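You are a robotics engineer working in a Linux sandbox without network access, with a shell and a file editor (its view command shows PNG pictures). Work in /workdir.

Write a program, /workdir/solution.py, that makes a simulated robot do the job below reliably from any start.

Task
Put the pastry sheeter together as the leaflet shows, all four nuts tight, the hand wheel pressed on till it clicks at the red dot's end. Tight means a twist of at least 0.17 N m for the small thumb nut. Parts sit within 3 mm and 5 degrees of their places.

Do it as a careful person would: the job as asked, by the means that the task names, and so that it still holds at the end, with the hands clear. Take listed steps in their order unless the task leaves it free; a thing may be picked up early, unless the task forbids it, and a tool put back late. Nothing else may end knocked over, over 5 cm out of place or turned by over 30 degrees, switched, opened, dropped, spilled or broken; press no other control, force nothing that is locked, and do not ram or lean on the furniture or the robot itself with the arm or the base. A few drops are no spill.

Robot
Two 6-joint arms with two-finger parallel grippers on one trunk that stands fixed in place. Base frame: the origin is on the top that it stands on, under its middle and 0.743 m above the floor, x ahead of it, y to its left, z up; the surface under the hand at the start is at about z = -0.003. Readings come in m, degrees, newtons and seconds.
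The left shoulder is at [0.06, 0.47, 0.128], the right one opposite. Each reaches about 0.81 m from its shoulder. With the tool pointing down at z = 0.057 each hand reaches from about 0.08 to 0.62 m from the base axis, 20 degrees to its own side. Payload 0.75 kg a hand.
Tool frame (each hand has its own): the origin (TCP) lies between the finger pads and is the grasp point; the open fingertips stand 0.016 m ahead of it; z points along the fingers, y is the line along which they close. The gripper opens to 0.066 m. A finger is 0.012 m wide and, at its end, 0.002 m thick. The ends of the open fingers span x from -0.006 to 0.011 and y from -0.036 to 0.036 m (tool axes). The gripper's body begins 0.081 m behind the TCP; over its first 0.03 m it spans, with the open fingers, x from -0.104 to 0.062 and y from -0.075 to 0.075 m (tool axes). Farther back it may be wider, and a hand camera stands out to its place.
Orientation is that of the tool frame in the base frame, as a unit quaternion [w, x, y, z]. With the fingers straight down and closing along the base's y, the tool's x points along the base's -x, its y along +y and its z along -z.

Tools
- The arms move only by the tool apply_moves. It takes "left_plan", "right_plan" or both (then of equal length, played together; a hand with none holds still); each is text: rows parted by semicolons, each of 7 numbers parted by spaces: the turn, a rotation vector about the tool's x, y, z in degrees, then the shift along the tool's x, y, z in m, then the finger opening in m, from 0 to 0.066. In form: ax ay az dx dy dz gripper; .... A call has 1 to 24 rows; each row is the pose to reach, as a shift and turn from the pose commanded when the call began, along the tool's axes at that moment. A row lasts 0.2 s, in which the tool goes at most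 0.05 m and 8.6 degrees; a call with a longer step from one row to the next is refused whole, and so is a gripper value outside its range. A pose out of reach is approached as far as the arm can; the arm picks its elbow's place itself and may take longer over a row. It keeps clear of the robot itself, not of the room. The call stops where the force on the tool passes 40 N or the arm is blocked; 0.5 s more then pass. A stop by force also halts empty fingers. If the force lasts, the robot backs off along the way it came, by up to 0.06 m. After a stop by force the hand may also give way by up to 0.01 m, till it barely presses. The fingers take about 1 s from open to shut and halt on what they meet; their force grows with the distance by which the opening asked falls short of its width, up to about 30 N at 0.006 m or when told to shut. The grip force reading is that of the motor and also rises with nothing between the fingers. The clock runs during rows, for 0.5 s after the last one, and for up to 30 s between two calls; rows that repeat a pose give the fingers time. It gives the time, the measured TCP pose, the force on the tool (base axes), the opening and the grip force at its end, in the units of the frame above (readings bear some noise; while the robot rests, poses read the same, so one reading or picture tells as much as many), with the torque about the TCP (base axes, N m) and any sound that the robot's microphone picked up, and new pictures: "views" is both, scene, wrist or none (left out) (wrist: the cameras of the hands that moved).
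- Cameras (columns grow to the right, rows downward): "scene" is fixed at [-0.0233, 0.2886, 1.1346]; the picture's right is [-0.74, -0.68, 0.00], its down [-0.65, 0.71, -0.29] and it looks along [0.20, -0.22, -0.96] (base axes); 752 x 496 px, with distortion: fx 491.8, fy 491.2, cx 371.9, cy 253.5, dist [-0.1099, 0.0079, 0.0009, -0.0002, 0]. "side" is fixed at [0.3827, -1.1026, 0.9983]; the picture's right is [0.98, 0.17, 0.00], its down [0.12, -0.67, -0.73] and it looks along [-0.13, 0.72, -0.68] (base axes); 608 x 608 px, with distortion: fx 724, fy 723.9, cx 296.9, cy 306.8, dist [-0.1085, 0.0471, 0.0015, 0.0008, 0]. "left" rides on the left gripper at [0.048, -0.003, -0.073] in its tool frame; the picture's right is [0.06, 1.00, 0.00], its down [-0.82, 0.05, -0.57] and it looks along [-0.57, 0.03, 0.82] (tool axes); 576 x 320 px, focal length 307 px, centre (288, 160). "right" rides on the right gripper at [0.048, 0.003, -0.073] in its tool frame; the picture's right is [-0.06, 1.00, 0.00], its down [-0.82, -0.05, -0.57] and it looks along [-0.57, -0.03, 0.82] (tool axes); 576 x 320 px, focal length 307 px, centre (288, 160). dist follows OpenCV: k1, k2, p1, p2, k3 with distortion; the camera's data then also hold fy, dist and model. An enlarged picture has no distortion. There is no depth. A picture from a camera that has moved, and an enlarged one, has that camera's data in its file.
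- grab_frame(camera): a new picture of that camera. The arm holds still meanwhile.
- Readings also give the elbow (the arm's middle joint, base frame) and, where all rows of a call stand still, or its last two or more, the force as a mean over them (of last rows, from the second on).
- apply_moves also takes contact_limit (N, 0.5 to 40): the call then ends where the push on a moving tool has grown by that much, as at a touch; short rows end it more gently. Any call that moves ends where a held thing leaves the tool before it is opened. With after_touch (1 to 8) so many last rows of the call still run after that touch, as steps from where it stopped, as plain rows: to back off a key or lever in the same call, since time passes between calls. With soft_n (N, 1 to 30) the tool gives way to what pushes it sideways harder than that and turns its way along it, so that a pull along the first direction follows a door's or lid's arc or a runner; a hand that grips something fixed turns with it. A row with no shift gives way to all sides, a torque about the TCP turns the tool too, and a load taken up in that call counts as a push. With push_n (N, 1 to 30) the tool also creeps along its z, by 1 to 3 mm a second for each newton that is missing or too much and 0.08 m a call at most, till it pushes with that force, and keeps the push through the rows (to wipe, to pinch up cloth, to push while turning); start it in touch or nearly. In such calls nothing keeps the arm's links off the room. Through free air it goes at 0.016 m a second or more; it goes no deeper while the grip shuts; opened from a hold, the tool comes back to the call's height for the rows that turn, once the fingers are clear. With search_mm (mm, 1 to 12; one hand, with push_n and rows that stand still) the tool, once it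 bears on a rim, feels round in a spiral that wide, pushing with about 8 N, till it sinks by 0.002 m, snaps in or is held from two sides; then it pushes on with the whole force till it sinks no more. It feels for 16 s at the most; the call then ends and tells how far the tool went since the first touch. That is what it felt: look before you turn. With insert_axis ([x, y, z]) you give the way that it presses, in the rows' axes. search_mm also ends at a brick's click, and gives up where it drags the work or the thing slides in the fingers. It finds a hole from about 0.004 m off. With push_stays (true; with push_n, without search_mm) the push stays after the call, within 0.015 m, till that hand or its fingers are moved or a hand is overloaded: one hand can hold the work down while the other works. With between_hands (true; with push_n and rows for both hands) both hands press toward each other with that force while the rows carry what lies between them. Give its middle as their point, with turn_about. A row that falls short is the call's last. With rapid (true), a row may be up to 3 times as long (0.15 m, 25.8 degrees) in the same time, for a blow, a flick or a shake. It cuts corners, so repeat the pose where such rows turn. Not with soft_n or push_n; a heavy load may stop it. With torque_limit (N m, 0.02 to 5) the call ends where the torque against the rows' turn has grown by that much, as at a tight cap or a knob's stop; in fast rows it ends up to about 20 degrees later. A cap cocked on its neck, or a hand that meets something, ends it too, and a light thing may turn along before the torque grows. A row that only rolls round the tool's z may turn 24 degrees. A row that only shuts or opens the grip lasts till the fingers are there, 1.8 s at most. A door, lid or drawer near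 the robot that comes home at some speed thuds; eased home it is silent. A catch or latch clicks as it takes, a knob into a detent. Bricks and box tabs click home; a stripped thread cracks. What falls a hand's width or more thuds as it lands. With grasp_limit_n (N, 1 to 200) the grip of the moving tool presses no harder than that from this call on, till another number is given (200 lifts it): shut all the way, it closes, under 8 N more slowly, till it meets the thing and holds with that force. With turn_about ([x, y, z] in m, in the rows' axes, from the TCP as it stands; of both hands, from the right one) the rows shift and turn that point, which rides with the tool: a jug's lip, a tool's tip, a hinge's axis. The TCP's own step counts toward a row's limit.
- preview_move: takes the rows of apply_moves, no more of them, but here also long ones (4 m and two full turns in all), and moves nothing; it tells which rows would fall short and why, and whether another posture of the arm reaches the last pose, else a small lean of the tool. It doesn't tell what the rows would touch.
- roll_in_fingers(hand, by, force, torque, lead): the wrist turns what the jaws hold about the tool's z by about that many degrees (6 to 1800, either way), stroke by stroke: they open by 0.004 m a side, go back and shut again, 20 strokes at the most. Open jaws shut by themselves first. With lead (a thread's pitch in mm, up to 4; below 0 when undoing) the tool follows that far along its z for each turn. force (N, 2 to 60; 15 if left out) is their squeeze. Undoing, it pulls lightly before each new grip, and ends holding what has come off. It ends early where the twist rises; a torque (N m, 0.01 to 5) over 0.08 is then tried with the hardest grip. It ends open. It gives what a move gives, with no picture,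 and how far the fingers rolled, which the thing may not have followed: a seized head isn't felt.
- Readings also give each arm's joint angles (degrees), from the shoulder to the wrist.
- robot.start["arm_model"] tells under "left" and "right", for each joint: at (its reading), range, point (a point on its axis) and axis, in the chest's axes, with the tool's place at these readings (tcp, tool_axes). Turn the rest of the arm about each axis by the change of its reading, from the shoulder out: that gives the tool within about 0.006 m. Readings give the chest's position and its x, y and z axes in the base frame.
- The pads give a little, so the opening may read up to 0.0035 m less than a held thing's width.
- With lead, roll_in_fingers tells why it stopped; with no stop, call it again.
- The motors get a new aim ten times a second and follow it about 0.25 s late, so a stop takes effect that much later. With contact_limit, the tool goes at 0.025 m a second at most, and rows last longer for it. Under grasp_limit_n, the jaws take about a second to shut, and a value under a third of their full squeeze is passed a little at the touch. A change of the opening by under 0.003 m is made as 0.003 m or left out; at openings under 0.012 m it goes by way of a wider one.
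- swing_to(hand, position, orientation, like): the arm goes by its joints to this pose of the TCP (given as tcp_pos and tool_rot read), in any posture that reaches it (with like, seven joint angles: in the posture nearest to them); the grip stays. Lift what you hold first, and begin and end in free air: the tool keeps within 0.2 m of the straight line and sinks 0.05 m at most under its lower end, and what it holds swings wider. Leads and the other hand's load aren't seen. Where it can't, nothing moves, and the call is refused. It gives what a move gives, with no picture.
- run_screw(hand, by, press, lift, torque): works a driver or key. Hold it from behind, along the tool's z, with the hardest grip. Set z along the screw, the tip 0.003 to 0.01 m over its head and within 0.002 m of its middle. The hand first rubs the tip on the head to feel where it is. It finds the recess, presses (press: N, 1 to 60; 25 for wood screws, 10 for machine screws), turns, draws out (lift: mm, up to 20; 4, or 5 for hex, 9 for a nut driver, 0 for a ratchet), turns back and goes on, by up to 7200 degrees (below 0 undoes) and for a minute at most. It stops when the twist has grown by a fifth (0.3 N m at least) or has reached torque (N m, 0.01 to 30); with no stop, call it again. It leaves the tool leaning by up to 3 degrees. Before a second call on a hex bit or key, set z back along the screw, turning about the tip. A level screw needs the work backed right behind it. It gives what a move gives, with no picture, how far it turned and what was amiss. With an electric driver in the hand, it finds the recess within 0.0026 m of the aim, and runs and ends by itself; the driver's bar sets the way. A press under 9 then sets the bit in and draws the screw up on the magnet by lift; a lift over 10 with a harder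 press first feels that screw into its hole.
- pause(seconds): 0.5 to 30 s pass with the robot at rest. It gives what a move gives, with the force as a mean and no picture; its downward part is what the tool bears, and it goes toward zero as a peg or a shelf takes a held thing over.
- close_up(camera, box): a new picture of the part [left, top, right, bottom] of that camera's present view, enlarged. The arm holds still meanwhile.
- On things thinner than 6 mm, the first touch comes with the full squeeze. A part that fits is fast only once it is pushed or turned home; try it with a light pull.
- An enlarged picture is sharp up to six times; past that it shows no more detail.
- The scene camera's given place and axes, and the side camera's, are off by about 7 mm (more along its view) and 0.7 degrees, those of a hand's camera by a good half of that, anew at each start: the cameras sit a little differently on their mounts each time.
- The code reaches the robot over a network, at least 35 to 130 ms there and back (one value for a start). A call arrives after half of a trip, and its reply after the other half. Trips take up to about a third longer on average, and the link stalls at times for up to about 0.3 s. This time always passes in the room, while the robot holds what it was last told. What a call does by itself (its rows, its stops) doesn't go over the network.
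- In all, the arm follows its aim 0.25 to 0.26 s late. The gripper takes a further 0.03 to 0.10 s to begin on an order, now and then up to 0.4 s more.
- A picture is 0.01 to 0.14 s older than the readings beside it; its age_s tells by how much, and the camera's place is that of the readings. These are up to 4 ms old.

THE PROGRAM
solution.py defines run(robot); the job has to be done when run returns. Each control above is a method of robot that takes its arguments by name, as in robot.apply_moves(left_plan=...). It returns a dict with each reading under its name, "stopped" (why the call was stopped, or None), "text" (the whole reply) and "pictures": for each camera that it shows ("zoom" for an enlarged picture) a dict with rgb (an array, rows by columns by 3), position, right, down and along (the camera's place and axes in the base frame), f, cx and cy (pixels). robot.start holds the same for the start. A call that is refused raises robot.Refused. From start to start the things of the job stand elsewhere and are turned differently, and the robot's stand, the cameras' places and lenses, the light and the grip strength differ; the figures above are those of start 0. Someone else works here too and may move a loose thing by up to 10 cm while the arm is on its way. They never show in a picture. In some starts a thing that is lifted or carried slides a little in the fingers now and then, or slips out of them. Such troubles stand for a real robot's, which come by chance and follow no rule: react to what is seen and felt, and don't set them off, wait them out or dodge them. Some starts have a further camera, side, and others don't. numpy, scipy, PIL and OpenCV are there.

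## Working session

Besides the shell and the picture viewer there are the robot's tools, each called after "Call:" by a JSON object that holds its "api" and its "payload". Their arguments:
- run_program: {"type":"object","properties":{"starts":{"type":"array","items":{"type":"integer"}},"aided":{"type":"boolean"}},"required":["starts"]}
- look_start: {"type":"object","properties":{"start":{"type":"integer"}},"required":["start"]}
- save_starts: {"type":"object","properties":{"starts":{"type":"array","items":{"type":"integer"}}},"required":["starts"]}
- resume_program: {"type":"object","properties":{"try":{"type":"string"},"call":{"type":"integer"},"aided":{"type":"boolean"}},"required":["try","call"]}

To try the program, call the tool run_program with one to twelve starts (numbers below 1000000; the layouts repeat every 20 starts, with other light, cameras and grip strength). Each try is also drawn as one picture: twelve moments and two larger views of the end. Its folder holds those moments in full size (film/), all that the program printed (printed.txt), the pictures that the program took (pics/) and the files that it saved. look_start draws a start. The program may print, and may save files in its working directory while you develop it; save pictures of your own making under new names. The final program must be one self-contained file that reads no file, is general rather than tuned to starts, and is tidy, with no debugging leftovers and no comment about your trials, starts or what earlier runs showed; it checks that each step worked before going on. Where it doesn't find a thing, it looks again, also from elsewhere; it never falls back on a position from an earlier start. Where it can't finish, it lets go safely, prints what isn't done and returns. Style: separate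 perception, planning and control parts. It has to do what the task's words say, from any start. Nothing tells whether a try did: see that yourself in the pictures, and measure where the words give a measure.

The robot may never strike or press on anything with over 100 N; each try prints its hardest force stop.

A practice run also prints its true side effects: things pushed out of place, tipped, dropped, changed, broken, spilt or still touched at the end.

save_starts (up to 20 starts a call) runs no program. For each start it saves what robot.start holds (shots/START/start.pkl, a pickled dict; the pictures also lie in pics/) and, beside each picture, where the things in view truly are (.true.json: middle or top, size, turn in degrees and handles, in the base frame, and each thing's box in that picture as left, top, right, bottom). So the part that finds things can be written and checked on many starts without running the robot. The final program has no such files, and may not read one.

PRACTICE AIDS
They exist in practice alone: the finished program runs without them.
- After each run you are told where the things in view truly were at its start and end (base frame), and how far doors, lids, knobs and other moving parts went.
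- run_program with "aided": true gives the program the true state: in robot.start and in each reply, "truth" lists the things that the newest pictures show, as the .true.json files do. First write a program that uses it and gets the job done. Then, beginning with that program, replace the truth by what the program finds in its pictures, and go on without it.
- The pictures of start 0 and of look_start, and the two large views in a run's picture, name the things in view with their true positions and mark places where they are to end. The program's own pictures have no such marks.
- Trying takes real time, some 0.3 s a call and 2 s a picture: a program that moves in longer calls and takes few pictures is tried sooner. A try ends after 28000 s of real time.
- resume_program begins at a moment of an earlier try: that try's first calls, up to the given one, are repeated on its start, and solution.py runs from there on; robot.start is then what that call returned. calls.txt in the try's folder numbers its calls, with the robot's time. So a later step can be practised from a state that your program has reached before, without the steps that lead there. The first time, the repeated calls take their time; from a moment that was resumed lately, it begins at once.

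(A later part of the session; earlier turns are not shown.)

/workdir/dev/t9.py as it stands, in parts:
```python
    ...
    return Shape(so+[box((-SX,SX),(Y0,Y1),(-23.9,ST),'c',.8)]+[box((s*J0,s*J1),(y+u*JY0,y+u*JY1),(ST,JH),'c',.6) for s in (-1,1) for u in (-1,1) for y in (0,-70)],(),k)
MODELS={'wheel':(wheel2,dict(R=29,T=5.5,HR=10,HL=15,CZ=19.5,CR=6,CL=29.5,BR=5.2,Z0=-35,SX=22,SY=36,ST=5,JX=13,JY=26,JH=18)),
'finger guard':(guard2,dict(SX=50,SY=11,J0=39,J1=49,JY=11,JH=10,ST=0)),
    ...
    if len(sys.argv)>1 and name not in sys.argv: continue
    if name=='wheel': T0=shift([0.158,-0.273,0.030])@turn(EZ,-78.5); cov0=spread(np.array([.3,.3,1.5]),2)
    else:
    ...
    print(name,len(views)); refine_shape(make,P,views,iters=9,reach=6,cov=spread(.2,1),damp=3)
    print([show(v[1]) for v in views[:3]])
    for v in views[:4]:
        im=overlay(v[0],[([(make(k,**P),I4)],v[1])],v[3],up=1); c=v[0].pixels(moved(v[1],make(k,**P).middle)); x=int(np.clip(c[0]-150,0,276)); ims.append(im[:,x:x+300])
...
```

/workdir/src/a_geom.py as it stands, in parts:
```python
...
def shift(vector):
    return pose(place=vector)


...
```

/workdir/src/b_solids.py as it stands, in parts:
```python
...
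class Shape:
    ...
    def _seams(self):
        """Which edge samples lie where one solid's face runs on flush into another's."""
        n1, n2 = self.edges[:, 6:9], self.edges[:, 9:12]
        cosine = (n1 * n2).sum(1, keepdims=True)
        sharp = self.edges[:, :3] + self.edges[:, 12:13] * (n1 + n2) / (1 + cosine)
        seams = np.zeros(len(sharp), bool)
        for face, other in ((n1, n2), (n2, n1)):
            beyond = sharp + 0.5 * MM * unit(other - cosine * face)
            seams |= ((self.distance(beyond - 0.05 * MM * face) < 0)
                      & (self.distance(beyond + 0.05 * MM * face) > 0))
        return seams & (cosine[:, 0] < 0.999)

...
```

View /workdir/dev/m.png

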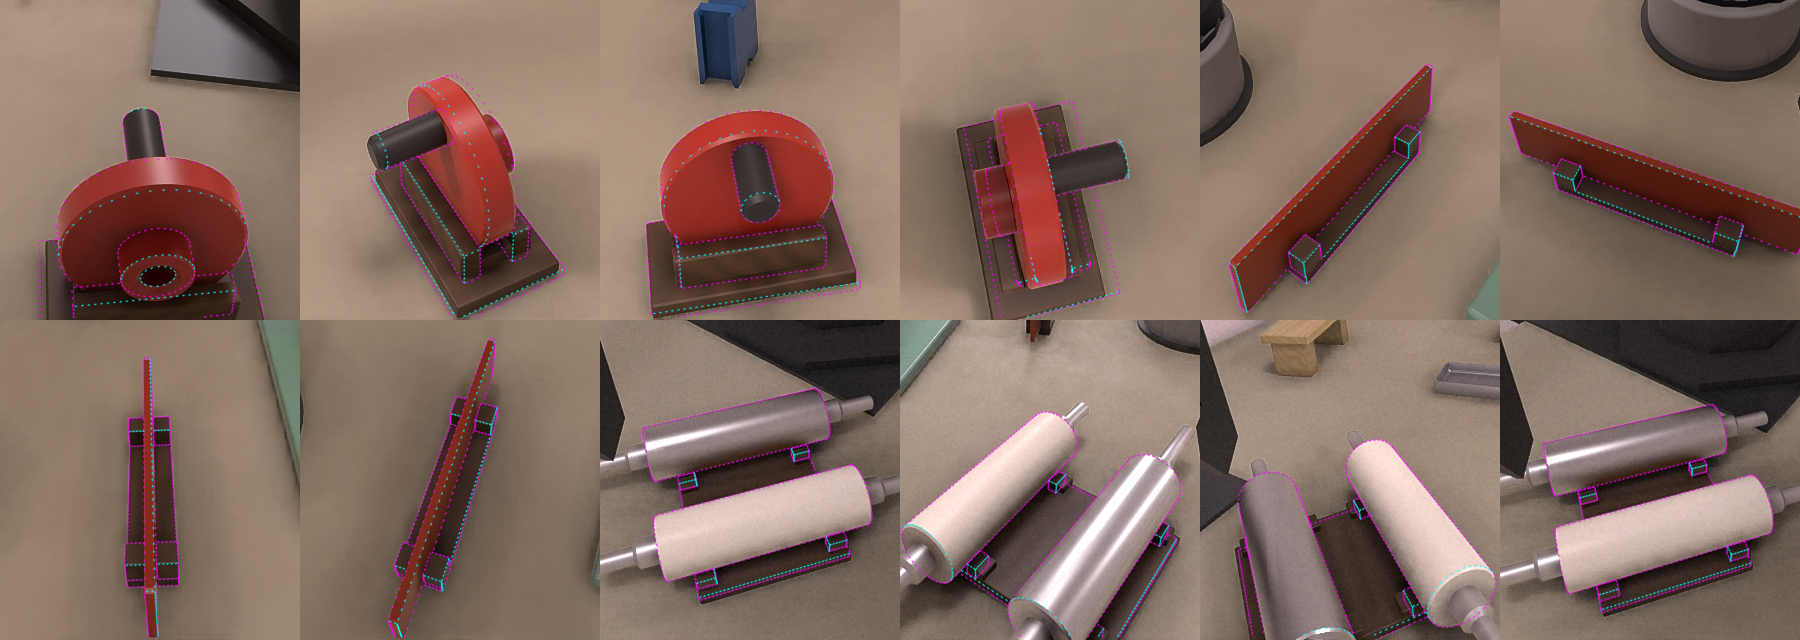

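View /workdir/dev/m2.png

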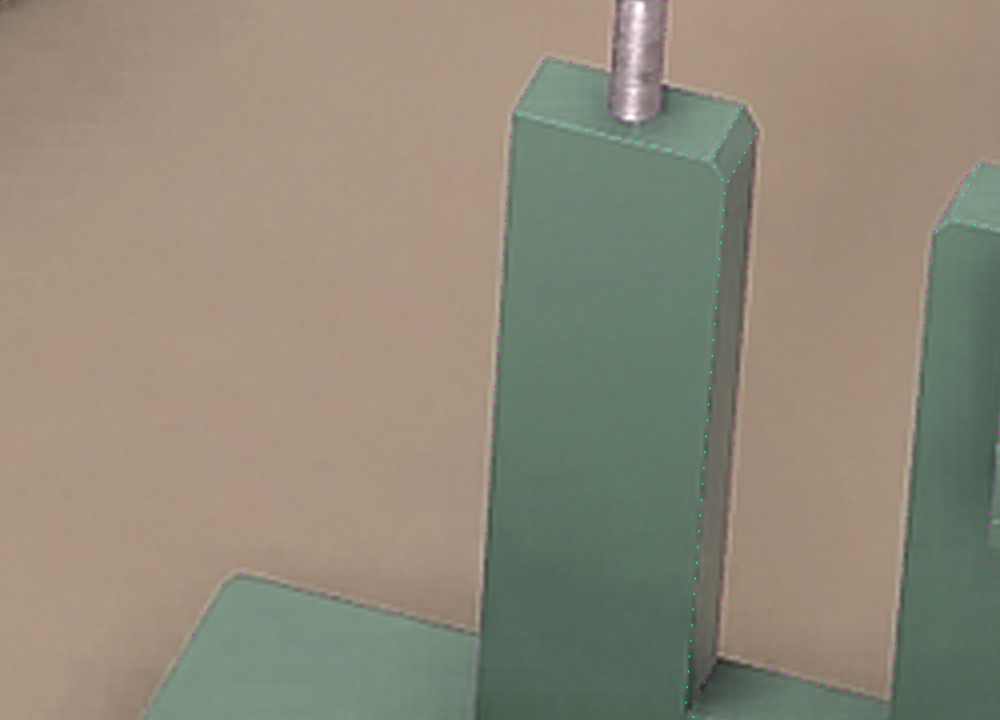

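```bash
cd /workdir; sed -i 's/return seams & (cosine\[:, 0\] < 0.999)/return seams \& (cosine[:, 0] < 0.999) \& (self.edges[:, 12] > 0)/' src/b_solids.py; python3 - <<'EOF'
s=open('dev/t9.py').read()
s=s.replace("dict(R=29,T=5.5,HR=10,HL=15,CZ=19.5,CR=6,CL=29.5,BR=5.2,Z0=-35,SX=22,SY=36,ST=5,JX=13,JY=26,JH=18)","dict(R=31,T=6,HR=11.5,HL=18,CZ=21,CR=6.3,CL=34,BR=5.5,Z0=-37,SX=23,SY=38,ST=5,JX=14,JY=28,JH=20)")
s=s.replace("shift([0.158,-0.273,0.030])","shift([0.158,-0.273,0.032])").replace("views[:4]","views[:6]").replace("views[:3]","views[:6]")
open('dev/t9.py','w').write(s)
EOF
python3 dev/t9.py wheel; python3 dev/t10.py | tail -1
```

```text
wheel 6
score 0.291 R=30.41(0.06) T=6.00(0.03) HR=11.43(0.06) HL=17.65(0.07) CZ=20.77(0.10) CR=5.91(0.03) CL=34.05(0.10) BR=5.91(0.28) Z0=-37.85(0.23) SX=22.58(0.06) SY=37.86(0.07) ST=5.39(0.22) JX=14.24(0.05) JY=28.24(0.06) JH=20.58(0.22)
score 0.373 R=29.96(0.07) T=5.96(0.04) HR=11.37(0.07) HL=17.18(0.09) CZ=20.78(0.13) CR=5.85(0.03) CL=34.55(0.15) BR=6.86(0.27) Z0=-38.05(0.29) SX=22.51(0.08) SY=37.80(0.08) ST=5.04(0.29) JX=14.29(0.07) JY=28.12(0.09) JH=20.59(0.28)
[array([  -0.11,    1.2 ,  -76.77,  157.38, -276.96,   23.13]), array([  -1.21,   -0.25,  -77.62,  160.72, -272.19,   33.09]), array([  -0.1 ,   -1.64,  -78.66,  159.6 , -270.89,   29.9 ]), array([   3.07,    0.28,  -78.04,  160.3 , -271.71,   29.97]), array([  -0.85,   -0.53,  -77.98,  159.36, -271.67,   31.28]), array([   0.28,    1.05,  -77.82,  155.92, -265.39,   26.7 ])]
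score 0.610 W=79.98(0.02) X=85.03(0.02) Y0=12.52(0.01) H=110.18(0.04) S=28.02(0.04) PH=26.10(0.04) PT=2.07(0.02) SH=127.00(0.06) ST=1.02(0.03) C=1.95(0.04) CZ=3.07(0.06) BV=3.05(0.06) GC=-30.10(0.02) GI=3.34(0.02) GO=5.64(0.02) GX=72.11(0.02) GZ0=70.20(0.09) GZ1=109.43(0.07) GF=3.57(0.16)
```

View /workdir/dev/m.png

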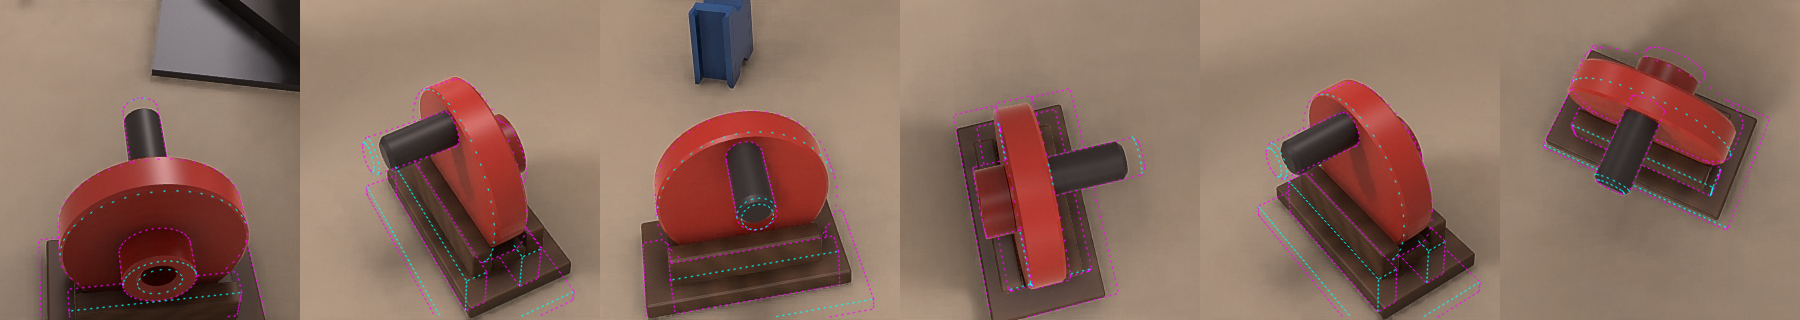

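```bash
cd /workdir && ls -la . src dev && cat src/a_geom.py src/b_solids.py
```

```text
.:
total 40
drwxr-xr-x  8 agent agent 4096 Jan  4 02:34 .
drwxr-xr-x 22 root  root  4096 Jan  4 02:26 ..
drwxr-xr-x  2 agent agent 4096 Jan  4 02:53 dev
drwxr-xr-x  2 agent agent 4096 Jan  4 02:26 pics
drwxr-xr-x 12 agent agent 4096 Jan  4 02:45 runs
drwxr-xr-x 22 agent agent 4096 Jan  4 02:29 shots
-rw-r--r--  1 agent agent 6307 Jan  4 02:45 solution.py
drwxr-xr-x  2 agent agent 4096 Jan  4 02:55 src
drwxr-xr-x  3 agent agent 4096 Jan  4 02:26 start0

dev:
total 94840
drwxr-xr-x 2 agent agent     4096 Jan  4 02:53 .
drwxr-xr-x 8 agent agent     4096 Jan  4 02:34 ..
-rw-r--r-- 1 agent agent     2377 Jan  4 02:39 exp_head.py
-rw-r--r-- 1 agent agent     1507 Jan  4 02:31 kin.py
-rw-r--r-- 1 agent agent      620 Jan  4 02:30 layouts.py
-rw-r--r-- 1 agent agent    30556 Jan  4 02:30 layouts.txt
-rw-r--r-- 1 agent agent     3365 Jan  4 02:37 lib.py
-rw-r--r-- 1 agent agent   628404 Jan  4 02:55 m.png
-rw-r--r-- 1 agent agent   342619 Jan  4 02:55 m2.png
-rw-r--r-- 1 agent agent  1514027 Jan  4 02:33 m3.png
-rw-r--r-- 1 agent agent      651 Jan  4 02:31 mont.py
-rw-r--r-- 1 agent agent  1953766 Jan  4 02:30 sc0.png
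-rw-r--r-- 1 agent agent  2117035 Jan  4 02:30 sc1.png
-rw-r--r-- 1 agent agent  2238822 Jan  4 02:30 sc2.png
-rw-r--r-- 1 agent agent  1918852 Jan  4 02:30 sc3.png
-rw-r--r-- 1 agent agent  2071223 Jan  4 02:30 sc4.png
-rw-r--r-- 1 agent agent      482 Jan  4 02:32 sizes.py
-rw-r--r-- 1 agent agent     1066 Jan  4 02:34 t1.py
-rw-r--r-- 1 agent agent     1698 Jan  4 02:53 t10.py
-rw-r--r-- 1 agent agent 84198251 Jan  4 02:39 t2.pkl
-rw-r--r-- 1 agent agent     1948 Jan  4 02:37 t2.py
-rw-r--r-- 1 agent agent     2482 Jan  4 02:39 t3.py
-rw-r--r-- 1 agent agent      567 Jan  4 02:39 t4.py
-rw-r--r-- 1 agent agent      288 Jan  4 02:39 t5.py
-rw-r--r-- 1 agent agent     1031 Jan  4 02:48 t6.py
-rw-r--r-- 1 agent agent     1682 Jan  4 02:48 t7.py
-rw-r--r-- 1 agent agent     4355 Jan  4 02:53 t8.py
-rw-r--r-- 1 agent agent     5559 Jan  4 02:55 t9.py

src:
total 40
drwxr-xr-x 2 agent agent  4096 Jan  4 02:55 .
drwxr-xr-x 8 agent agent  4096 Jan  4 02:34 ..
-rw-r--r-- 1 agent agent  2797 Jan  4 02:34 a_geom.py
-rw-r--r-- 1 agent agent  8310 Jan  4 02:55 b_solids.py
-rw-r--r-- 1 agent agent 13024 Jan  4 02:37 d_track.py
"""Assembles the pastry sheeter with two arms.

The joints are too soft and their readings too far off for blind moves, so every
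pick and every fit is steered by the hand cameras: a wire model of each thing is
laid over the picture, and the arm moves till the model stands where it should.

Parts of this file: geometry, shapes, perception, planning, control, the job.
"""
import itertools

import cv2
import numpy as np
from scipy.spatial import ConvexHull
from scipy.spatial.transform import Rotation

# =============================================================================
# Geometry
# =============================================================================

MM = 0.001
DEG = np.pi / 180
EX, EY, EZ = np.eye(3)
HANDS = ("left", "right")


def unit(v):
    v = np.asarray(v, float)
    return v / np.maximum(np.linalg.norm(v, axis=-1, keepdims=True), 1e-12)


def rotation(vector):
    return cv2.Rodrigues(np.asarray(vector, float))[0]


def rotation_vector(matrix):
    return Rotation.from_matrix(matrix[:3, :3]).as_rotvec()


def pose(matrix=np.eye(3), place=(0, 0, 0)):
    result = np.eye(4)
    result[:3, :3], result[:3, 3] = matrix, place
    return result


def shift(vector):
    return pose(place=vector)


def turn(axis, degrees, about=(0, 0, 0)):
    matrix = rotation(np.multiply(axis, degrees * DEG))
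    return pose(matrix, about - matrix @ about)


def inverse(T):
    return pose(T[:3, :3].T, -T[:3, :3].T @ T[:3, 3])


def moved(T, points):
    return np.asarray(points) @ T[:3, :3].T + T[:3, 3]


def from_step(step):
    """The pose of six numbers: a rotation vector, then a shift."""
    return pose(rotation(step[:3]), step[3:])


def to_step(T):
    return np.r_[rotation_vector(T), T[:3, 3]]


def gap(A, B):
    """How far two poses lie apart, in m and in degrees."""
    step = to_step(inverse(A) @ B)
    return np.linalg.norm(step[3:]), np.linalg.norm(step[:3]) / DEG


def between(A, B, share):
    return A @ from_step(share * to_step(inverse(A) @ B))


def cross_matrix(v):
    return np.array([[0, -v[2], v[1]], [v[2], 0, -v[0]], [-v[1], v[0], 0]])


def adjoint(T):
    """Carries a small step from the axes of T into the axes that T is given in."""
    R = T[:3, :3]
    return np.block([[R, np.zeros((3, 3))], [cross_matrix(T[:3, 3]) @ R, R]])


def spread(degrees, millimetres):
    """The covariance of a step with these standard deviations."""
    return np.diag(np.r_[np.ones(3) * degrees * DEG, np.ones(3) * millimetres * MM] ** 2)


def carried(T, covariance):
    return adjoint(T) @ covariance @ adjoint(T).T


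def heading(vector):
    return np.arctan2(vector[1], vector[0]) / DEG


def angle_between(a, b):
    return np.arccos(np.clip(unit(a) @ unit(b), -1, 1)) / DEG


def wrapped(degrees):
    return (degrees + 180) % 360 - 180


# =============================================================================
# Shapes: every thing is a union of convex solids
# =============================================================================

MOST_PLANES = 14


class Solid:
    """A convex body: its corners, its bounding planes and samples of its edges.

    An edge sample holds the point on the axis of the edge's rounding (0:3), the
    tangent (3:6), the normals of the two faces (6:9, 9:12), the rounding's radius
    (12) and, for the flank of a cylinder, which of its two outlines it is (13).
    """

    def __init__(self, corners, edges, colour):
        self.corners = np.asarray(corners, float)
        self.edges = np.asarray(edges, float).reshape(-1, 14)
        self.colour = colour
        planes = ConvexHull(self.corners).equations
        self.planes = planes[np.unique(planes.round(4) + 0.0, axis=0, return_index=True)[1]]


def stations(length, pitch):
    count = int(np.clip(round(length / pitch), 1, 40))
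    return (np.arange(count) + 0.5) / count


def polyhedron(corners, colour, bevel=0.3, pitch=2.0):
    corners = np.asarray(corners, float)
    hull = ConvexHull(corners)
    edges = []
    for face, neighbours in enumerate(hull.neighbors):
        for other in neighbours[neighbours > face]:
            n1, n2 = hull.equations[face, :3], hull.equations[other, :3]
            if n1 @ n2 > 0.9999:
                continue
            a, b = corners[np.intersect1d(hull.simplices[face], hull.simplices[other])]
            inward = bevel * (n1 + n2) / (1 + n1 @ n2)
            edges += [np.r_[a + s * (b - a) - inward, unit(b - a), n1, n2, bevel, 0]
                      for s in stations(np.linalg.norm(b - a), pitch)]
    return Solid(corners, edges, colour)


def box(xs, ys, zs, colour, bevel=0.3, pitch=2.0):
    return polyhedron(list(itertools.product(xs, ys, zs)), colour, bevel, pitch)


def prism(xs, outline, colour, bevel=0.3, pitch=2.0):
    return polyhedron([(x, y, z) for x in xs for y, z in outline], colour, bevel, pitch)


def cylinder(start, end, radius, colour, bevel=0.3, pitch=2.0, taper=0.0):
    """With taper, the far end has a chamfer of that size."""
    start, end = np.asarray(start, float), np.asarray(end, float)
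    axis = unit(end - start)
    u = unit(np.cross(axis, EY if abs(axis[1]) < 0.9 else EX))
    v = np.cross(axis, u)

    def ring(count):
        angles = (np.arange(count) + 0.5) * 2 * np.pi / count
        return np.outer(np.cos(angles), u) + np.outer(np.sin(angles), v)

    shoulder = end - taper * axis
    edges = [np.r_[start + s * (shoulder - start), axis, u, u, radius, side]
             for s in stations(np.linalg.norm(shoulder - start), pitch) for side in (-1, 1)]
    for n in ring(int(np.clip(2 * np.pi * radius / pitch, 12, 48))):
        tangent, slant = np.cross(axis, n), unit(n + axis)
        edges.append(np.r_[start + (radius - bevel) * n + bevel * axis, tangent, n, -axis, bevel, 0])
        if taper:
            edges.append(np.r_[shoulder + radius * n, tangent, n, slant, 0, 0])
            edges.append(np.r_[end + (radius - taper) * n, tangent, slant, axis, 0, 0])
        else:
            edges.append(np.r_[end + (radius - bevel) * n - bevel * axis, tangent, n, axis, bevel, 0])
    corners = np.vstack([centre + radius * ring(12) for centre in (start, end)])
    return Solid(corners, edges, colour)


def circle(centre, normal, radius):
    """Edge samples of a hole's rim or a printed dot on a flat face."""
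    u = unit(np.cross(normal, EY))
    v = np.cross(normal, u)
    angles = np.arange(16) * np.pi / 8
    return [np.r_[centre + radius * n, np.cross(normal, n), normal, normal, 0, 0]
            for n in np.outer(np.cos(angles), u) + np.outer(np.sin(angles), v)]


class Shape:
    """Solids and face marks given in mm, brought to m at the scale of this kit."""

    def __init__(self, solids, marks=(), scale=1.0):
        size = scale * MM
        self.colours = [solid.colour for solid in solids]
        self.corners = [solid.corners * size for solid in solids]
        self.planes = np.array([np.resize(solid.planes, (MOST_PLANES, 4)) for solid in solids])
        self.planes[..., 3] *= size
        groups = [solid.edges for solid in solids] + [np.array(mark) for mark in marks]
        self.owner = np.repeat(np.arange(len(groups)), [len(group) for group in groups])
        self.edges = np.vstack(groups)
        self.edges[:, [0, 1, 2, 12]] *= size
        every = np.vstack(self.corners)
        self.low, self.high = every.min(0), every.max(0)
        self.middle = (self.low + self.high) / 2
        self.radius = np.linalg.norm(every - self.middle, axis=1).max()
        self.centres = np.array([corners.mean(0) for corners in self.corners])
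        self.radii = np.array([np.linalg.norm(c - c.mean(0), axis=1).max() for c in self.corners])
        plain = ~self._seams()
        self.edges, self.owner = self.edges[plain], self.owner[plain]

    def _seams(self):
        """Which edge samples lie where one solid's face runs on flush into another's."""
        n1, n2 = self.edges[:, 6:9], self.edges[:, 9:12]
        cosine = (n1 * n2).sum(1, keepdims=True)
        sharp = self.edges[:, :3] + self.edges[:, 12:13] * (n1 + n2) / (1 + cosine)
        seams = np.zeros(len(sharp), bool)
        for face, other in ((n1, n2), (n2, n1)):
            beyond = sharp + 0.5 * MM * unit(other - cosine * face)
            seams |= ((self.distance(beyond - 0.05 * MM * face) < 0)
                      & (self.distance(beyond + 0.05 * MM * face) > 0))
        return seams & (cosine[:, 0] < 0.999) & (self.edges[:, 12] > 0)

    def crossings(self, points, eye, grown=0.0):
        """Which sight lines from points to the eye pass through which solids, and
        at what share of the way they leave them."""
        way = eye - points
        lengths = np.linalg.norm(way, axis=1, keepdims=True)
        offsets = eye - self.centres
        along = (way / lengths) @ offsets.T
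        near = (offsets ** 2).sum(1) - along ** 2 < (self.radii + 2 * abs(grown)) ** 2
        line, solid = np.nonzero(near)
        normals = self.planes[solid, :, :3]
        height = np.einsum("npk,nk->np", normals, points[line]) + self.planes[solid, :, 3] - grown
        rate = np.einsum("npk,nk->np", normals, way[line])
        share = -height / np.where(np.abs(rate) < 1e-12, 1e-12, rate)
        enter = np.where(rate <= -1e-12, share, 0).max(1, initial=0)
        leave = np.where(rate > -1e-12, share, 1).min(1, initial=1)
        through = enter < leave
        return line[through], solid[through], leave[through]

    def hides(self, points, eye, grown=0.0, owner=None):
        line, solid, _ = self.crossings(points, eye, grown)
        hidden = np.zeros(len(points), bool)
        hidden[line if owner is None else line[solid != owner[line]]] = True
        return hidden

    def outline(self, eye):
        """The edge points that an eye sees, their tangents, and which are silhouettes."""
        e = self.edges
        sight = e[:, 0:3] - eye
        front1 = (sight * e[:, 6:9]).sum(1) < -e[:, 12]
        front2 = (sight * e[:, 9:12]).sum(1) < -e[:, 12]
        shown = front1 | front2 | (e[:, 13] != 0)
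        rim = ((front1 != front2) | (e[:, 13] != 0))[shown]
        e, sight = e[shown], sight[shown]
        tangent, radius, bisector = e[:, 3:6], e[:, 12:13], unit(e[:, 6:9] + e[:, 9:12])
        sight = sight - (sight * tangent).sum(1, keepdims=True) * tangent
        ratio = np.minimum(radius / (np.linalg.norm(sight, axis=1, keepdims=True) + 1e-9), 1)
        across = np.cross(tangent, unit(sight))
        side = np.where(e[:, 13] != 0, e[:, 13], np.sign((across * bisector).sum(1)))
        grazing = side[:, None] * np.sqrt(1 - ratio ** 2) * across - ratio * unit(sight)
        points = e[:, 0:3] + radius * np.where(rim[:, None], grazing, bisector)
        free = ~self.hides(points, eye, -0.05 * MM, self.owner[shown]) & (ratio[:, 0] < 1)
        return points[free], tangent[free], rim[free]

    def distance(self, points):
        """A lower bound of each point's distance from the shape; below zero inside."""
        heights = points @ self.planes[..., :3].reshape(-1, 3).T + self.planes[..., 3].ravel()
        return heights.reshape(len(points), -1, MOST_PLANES).max(2).min(1)
```

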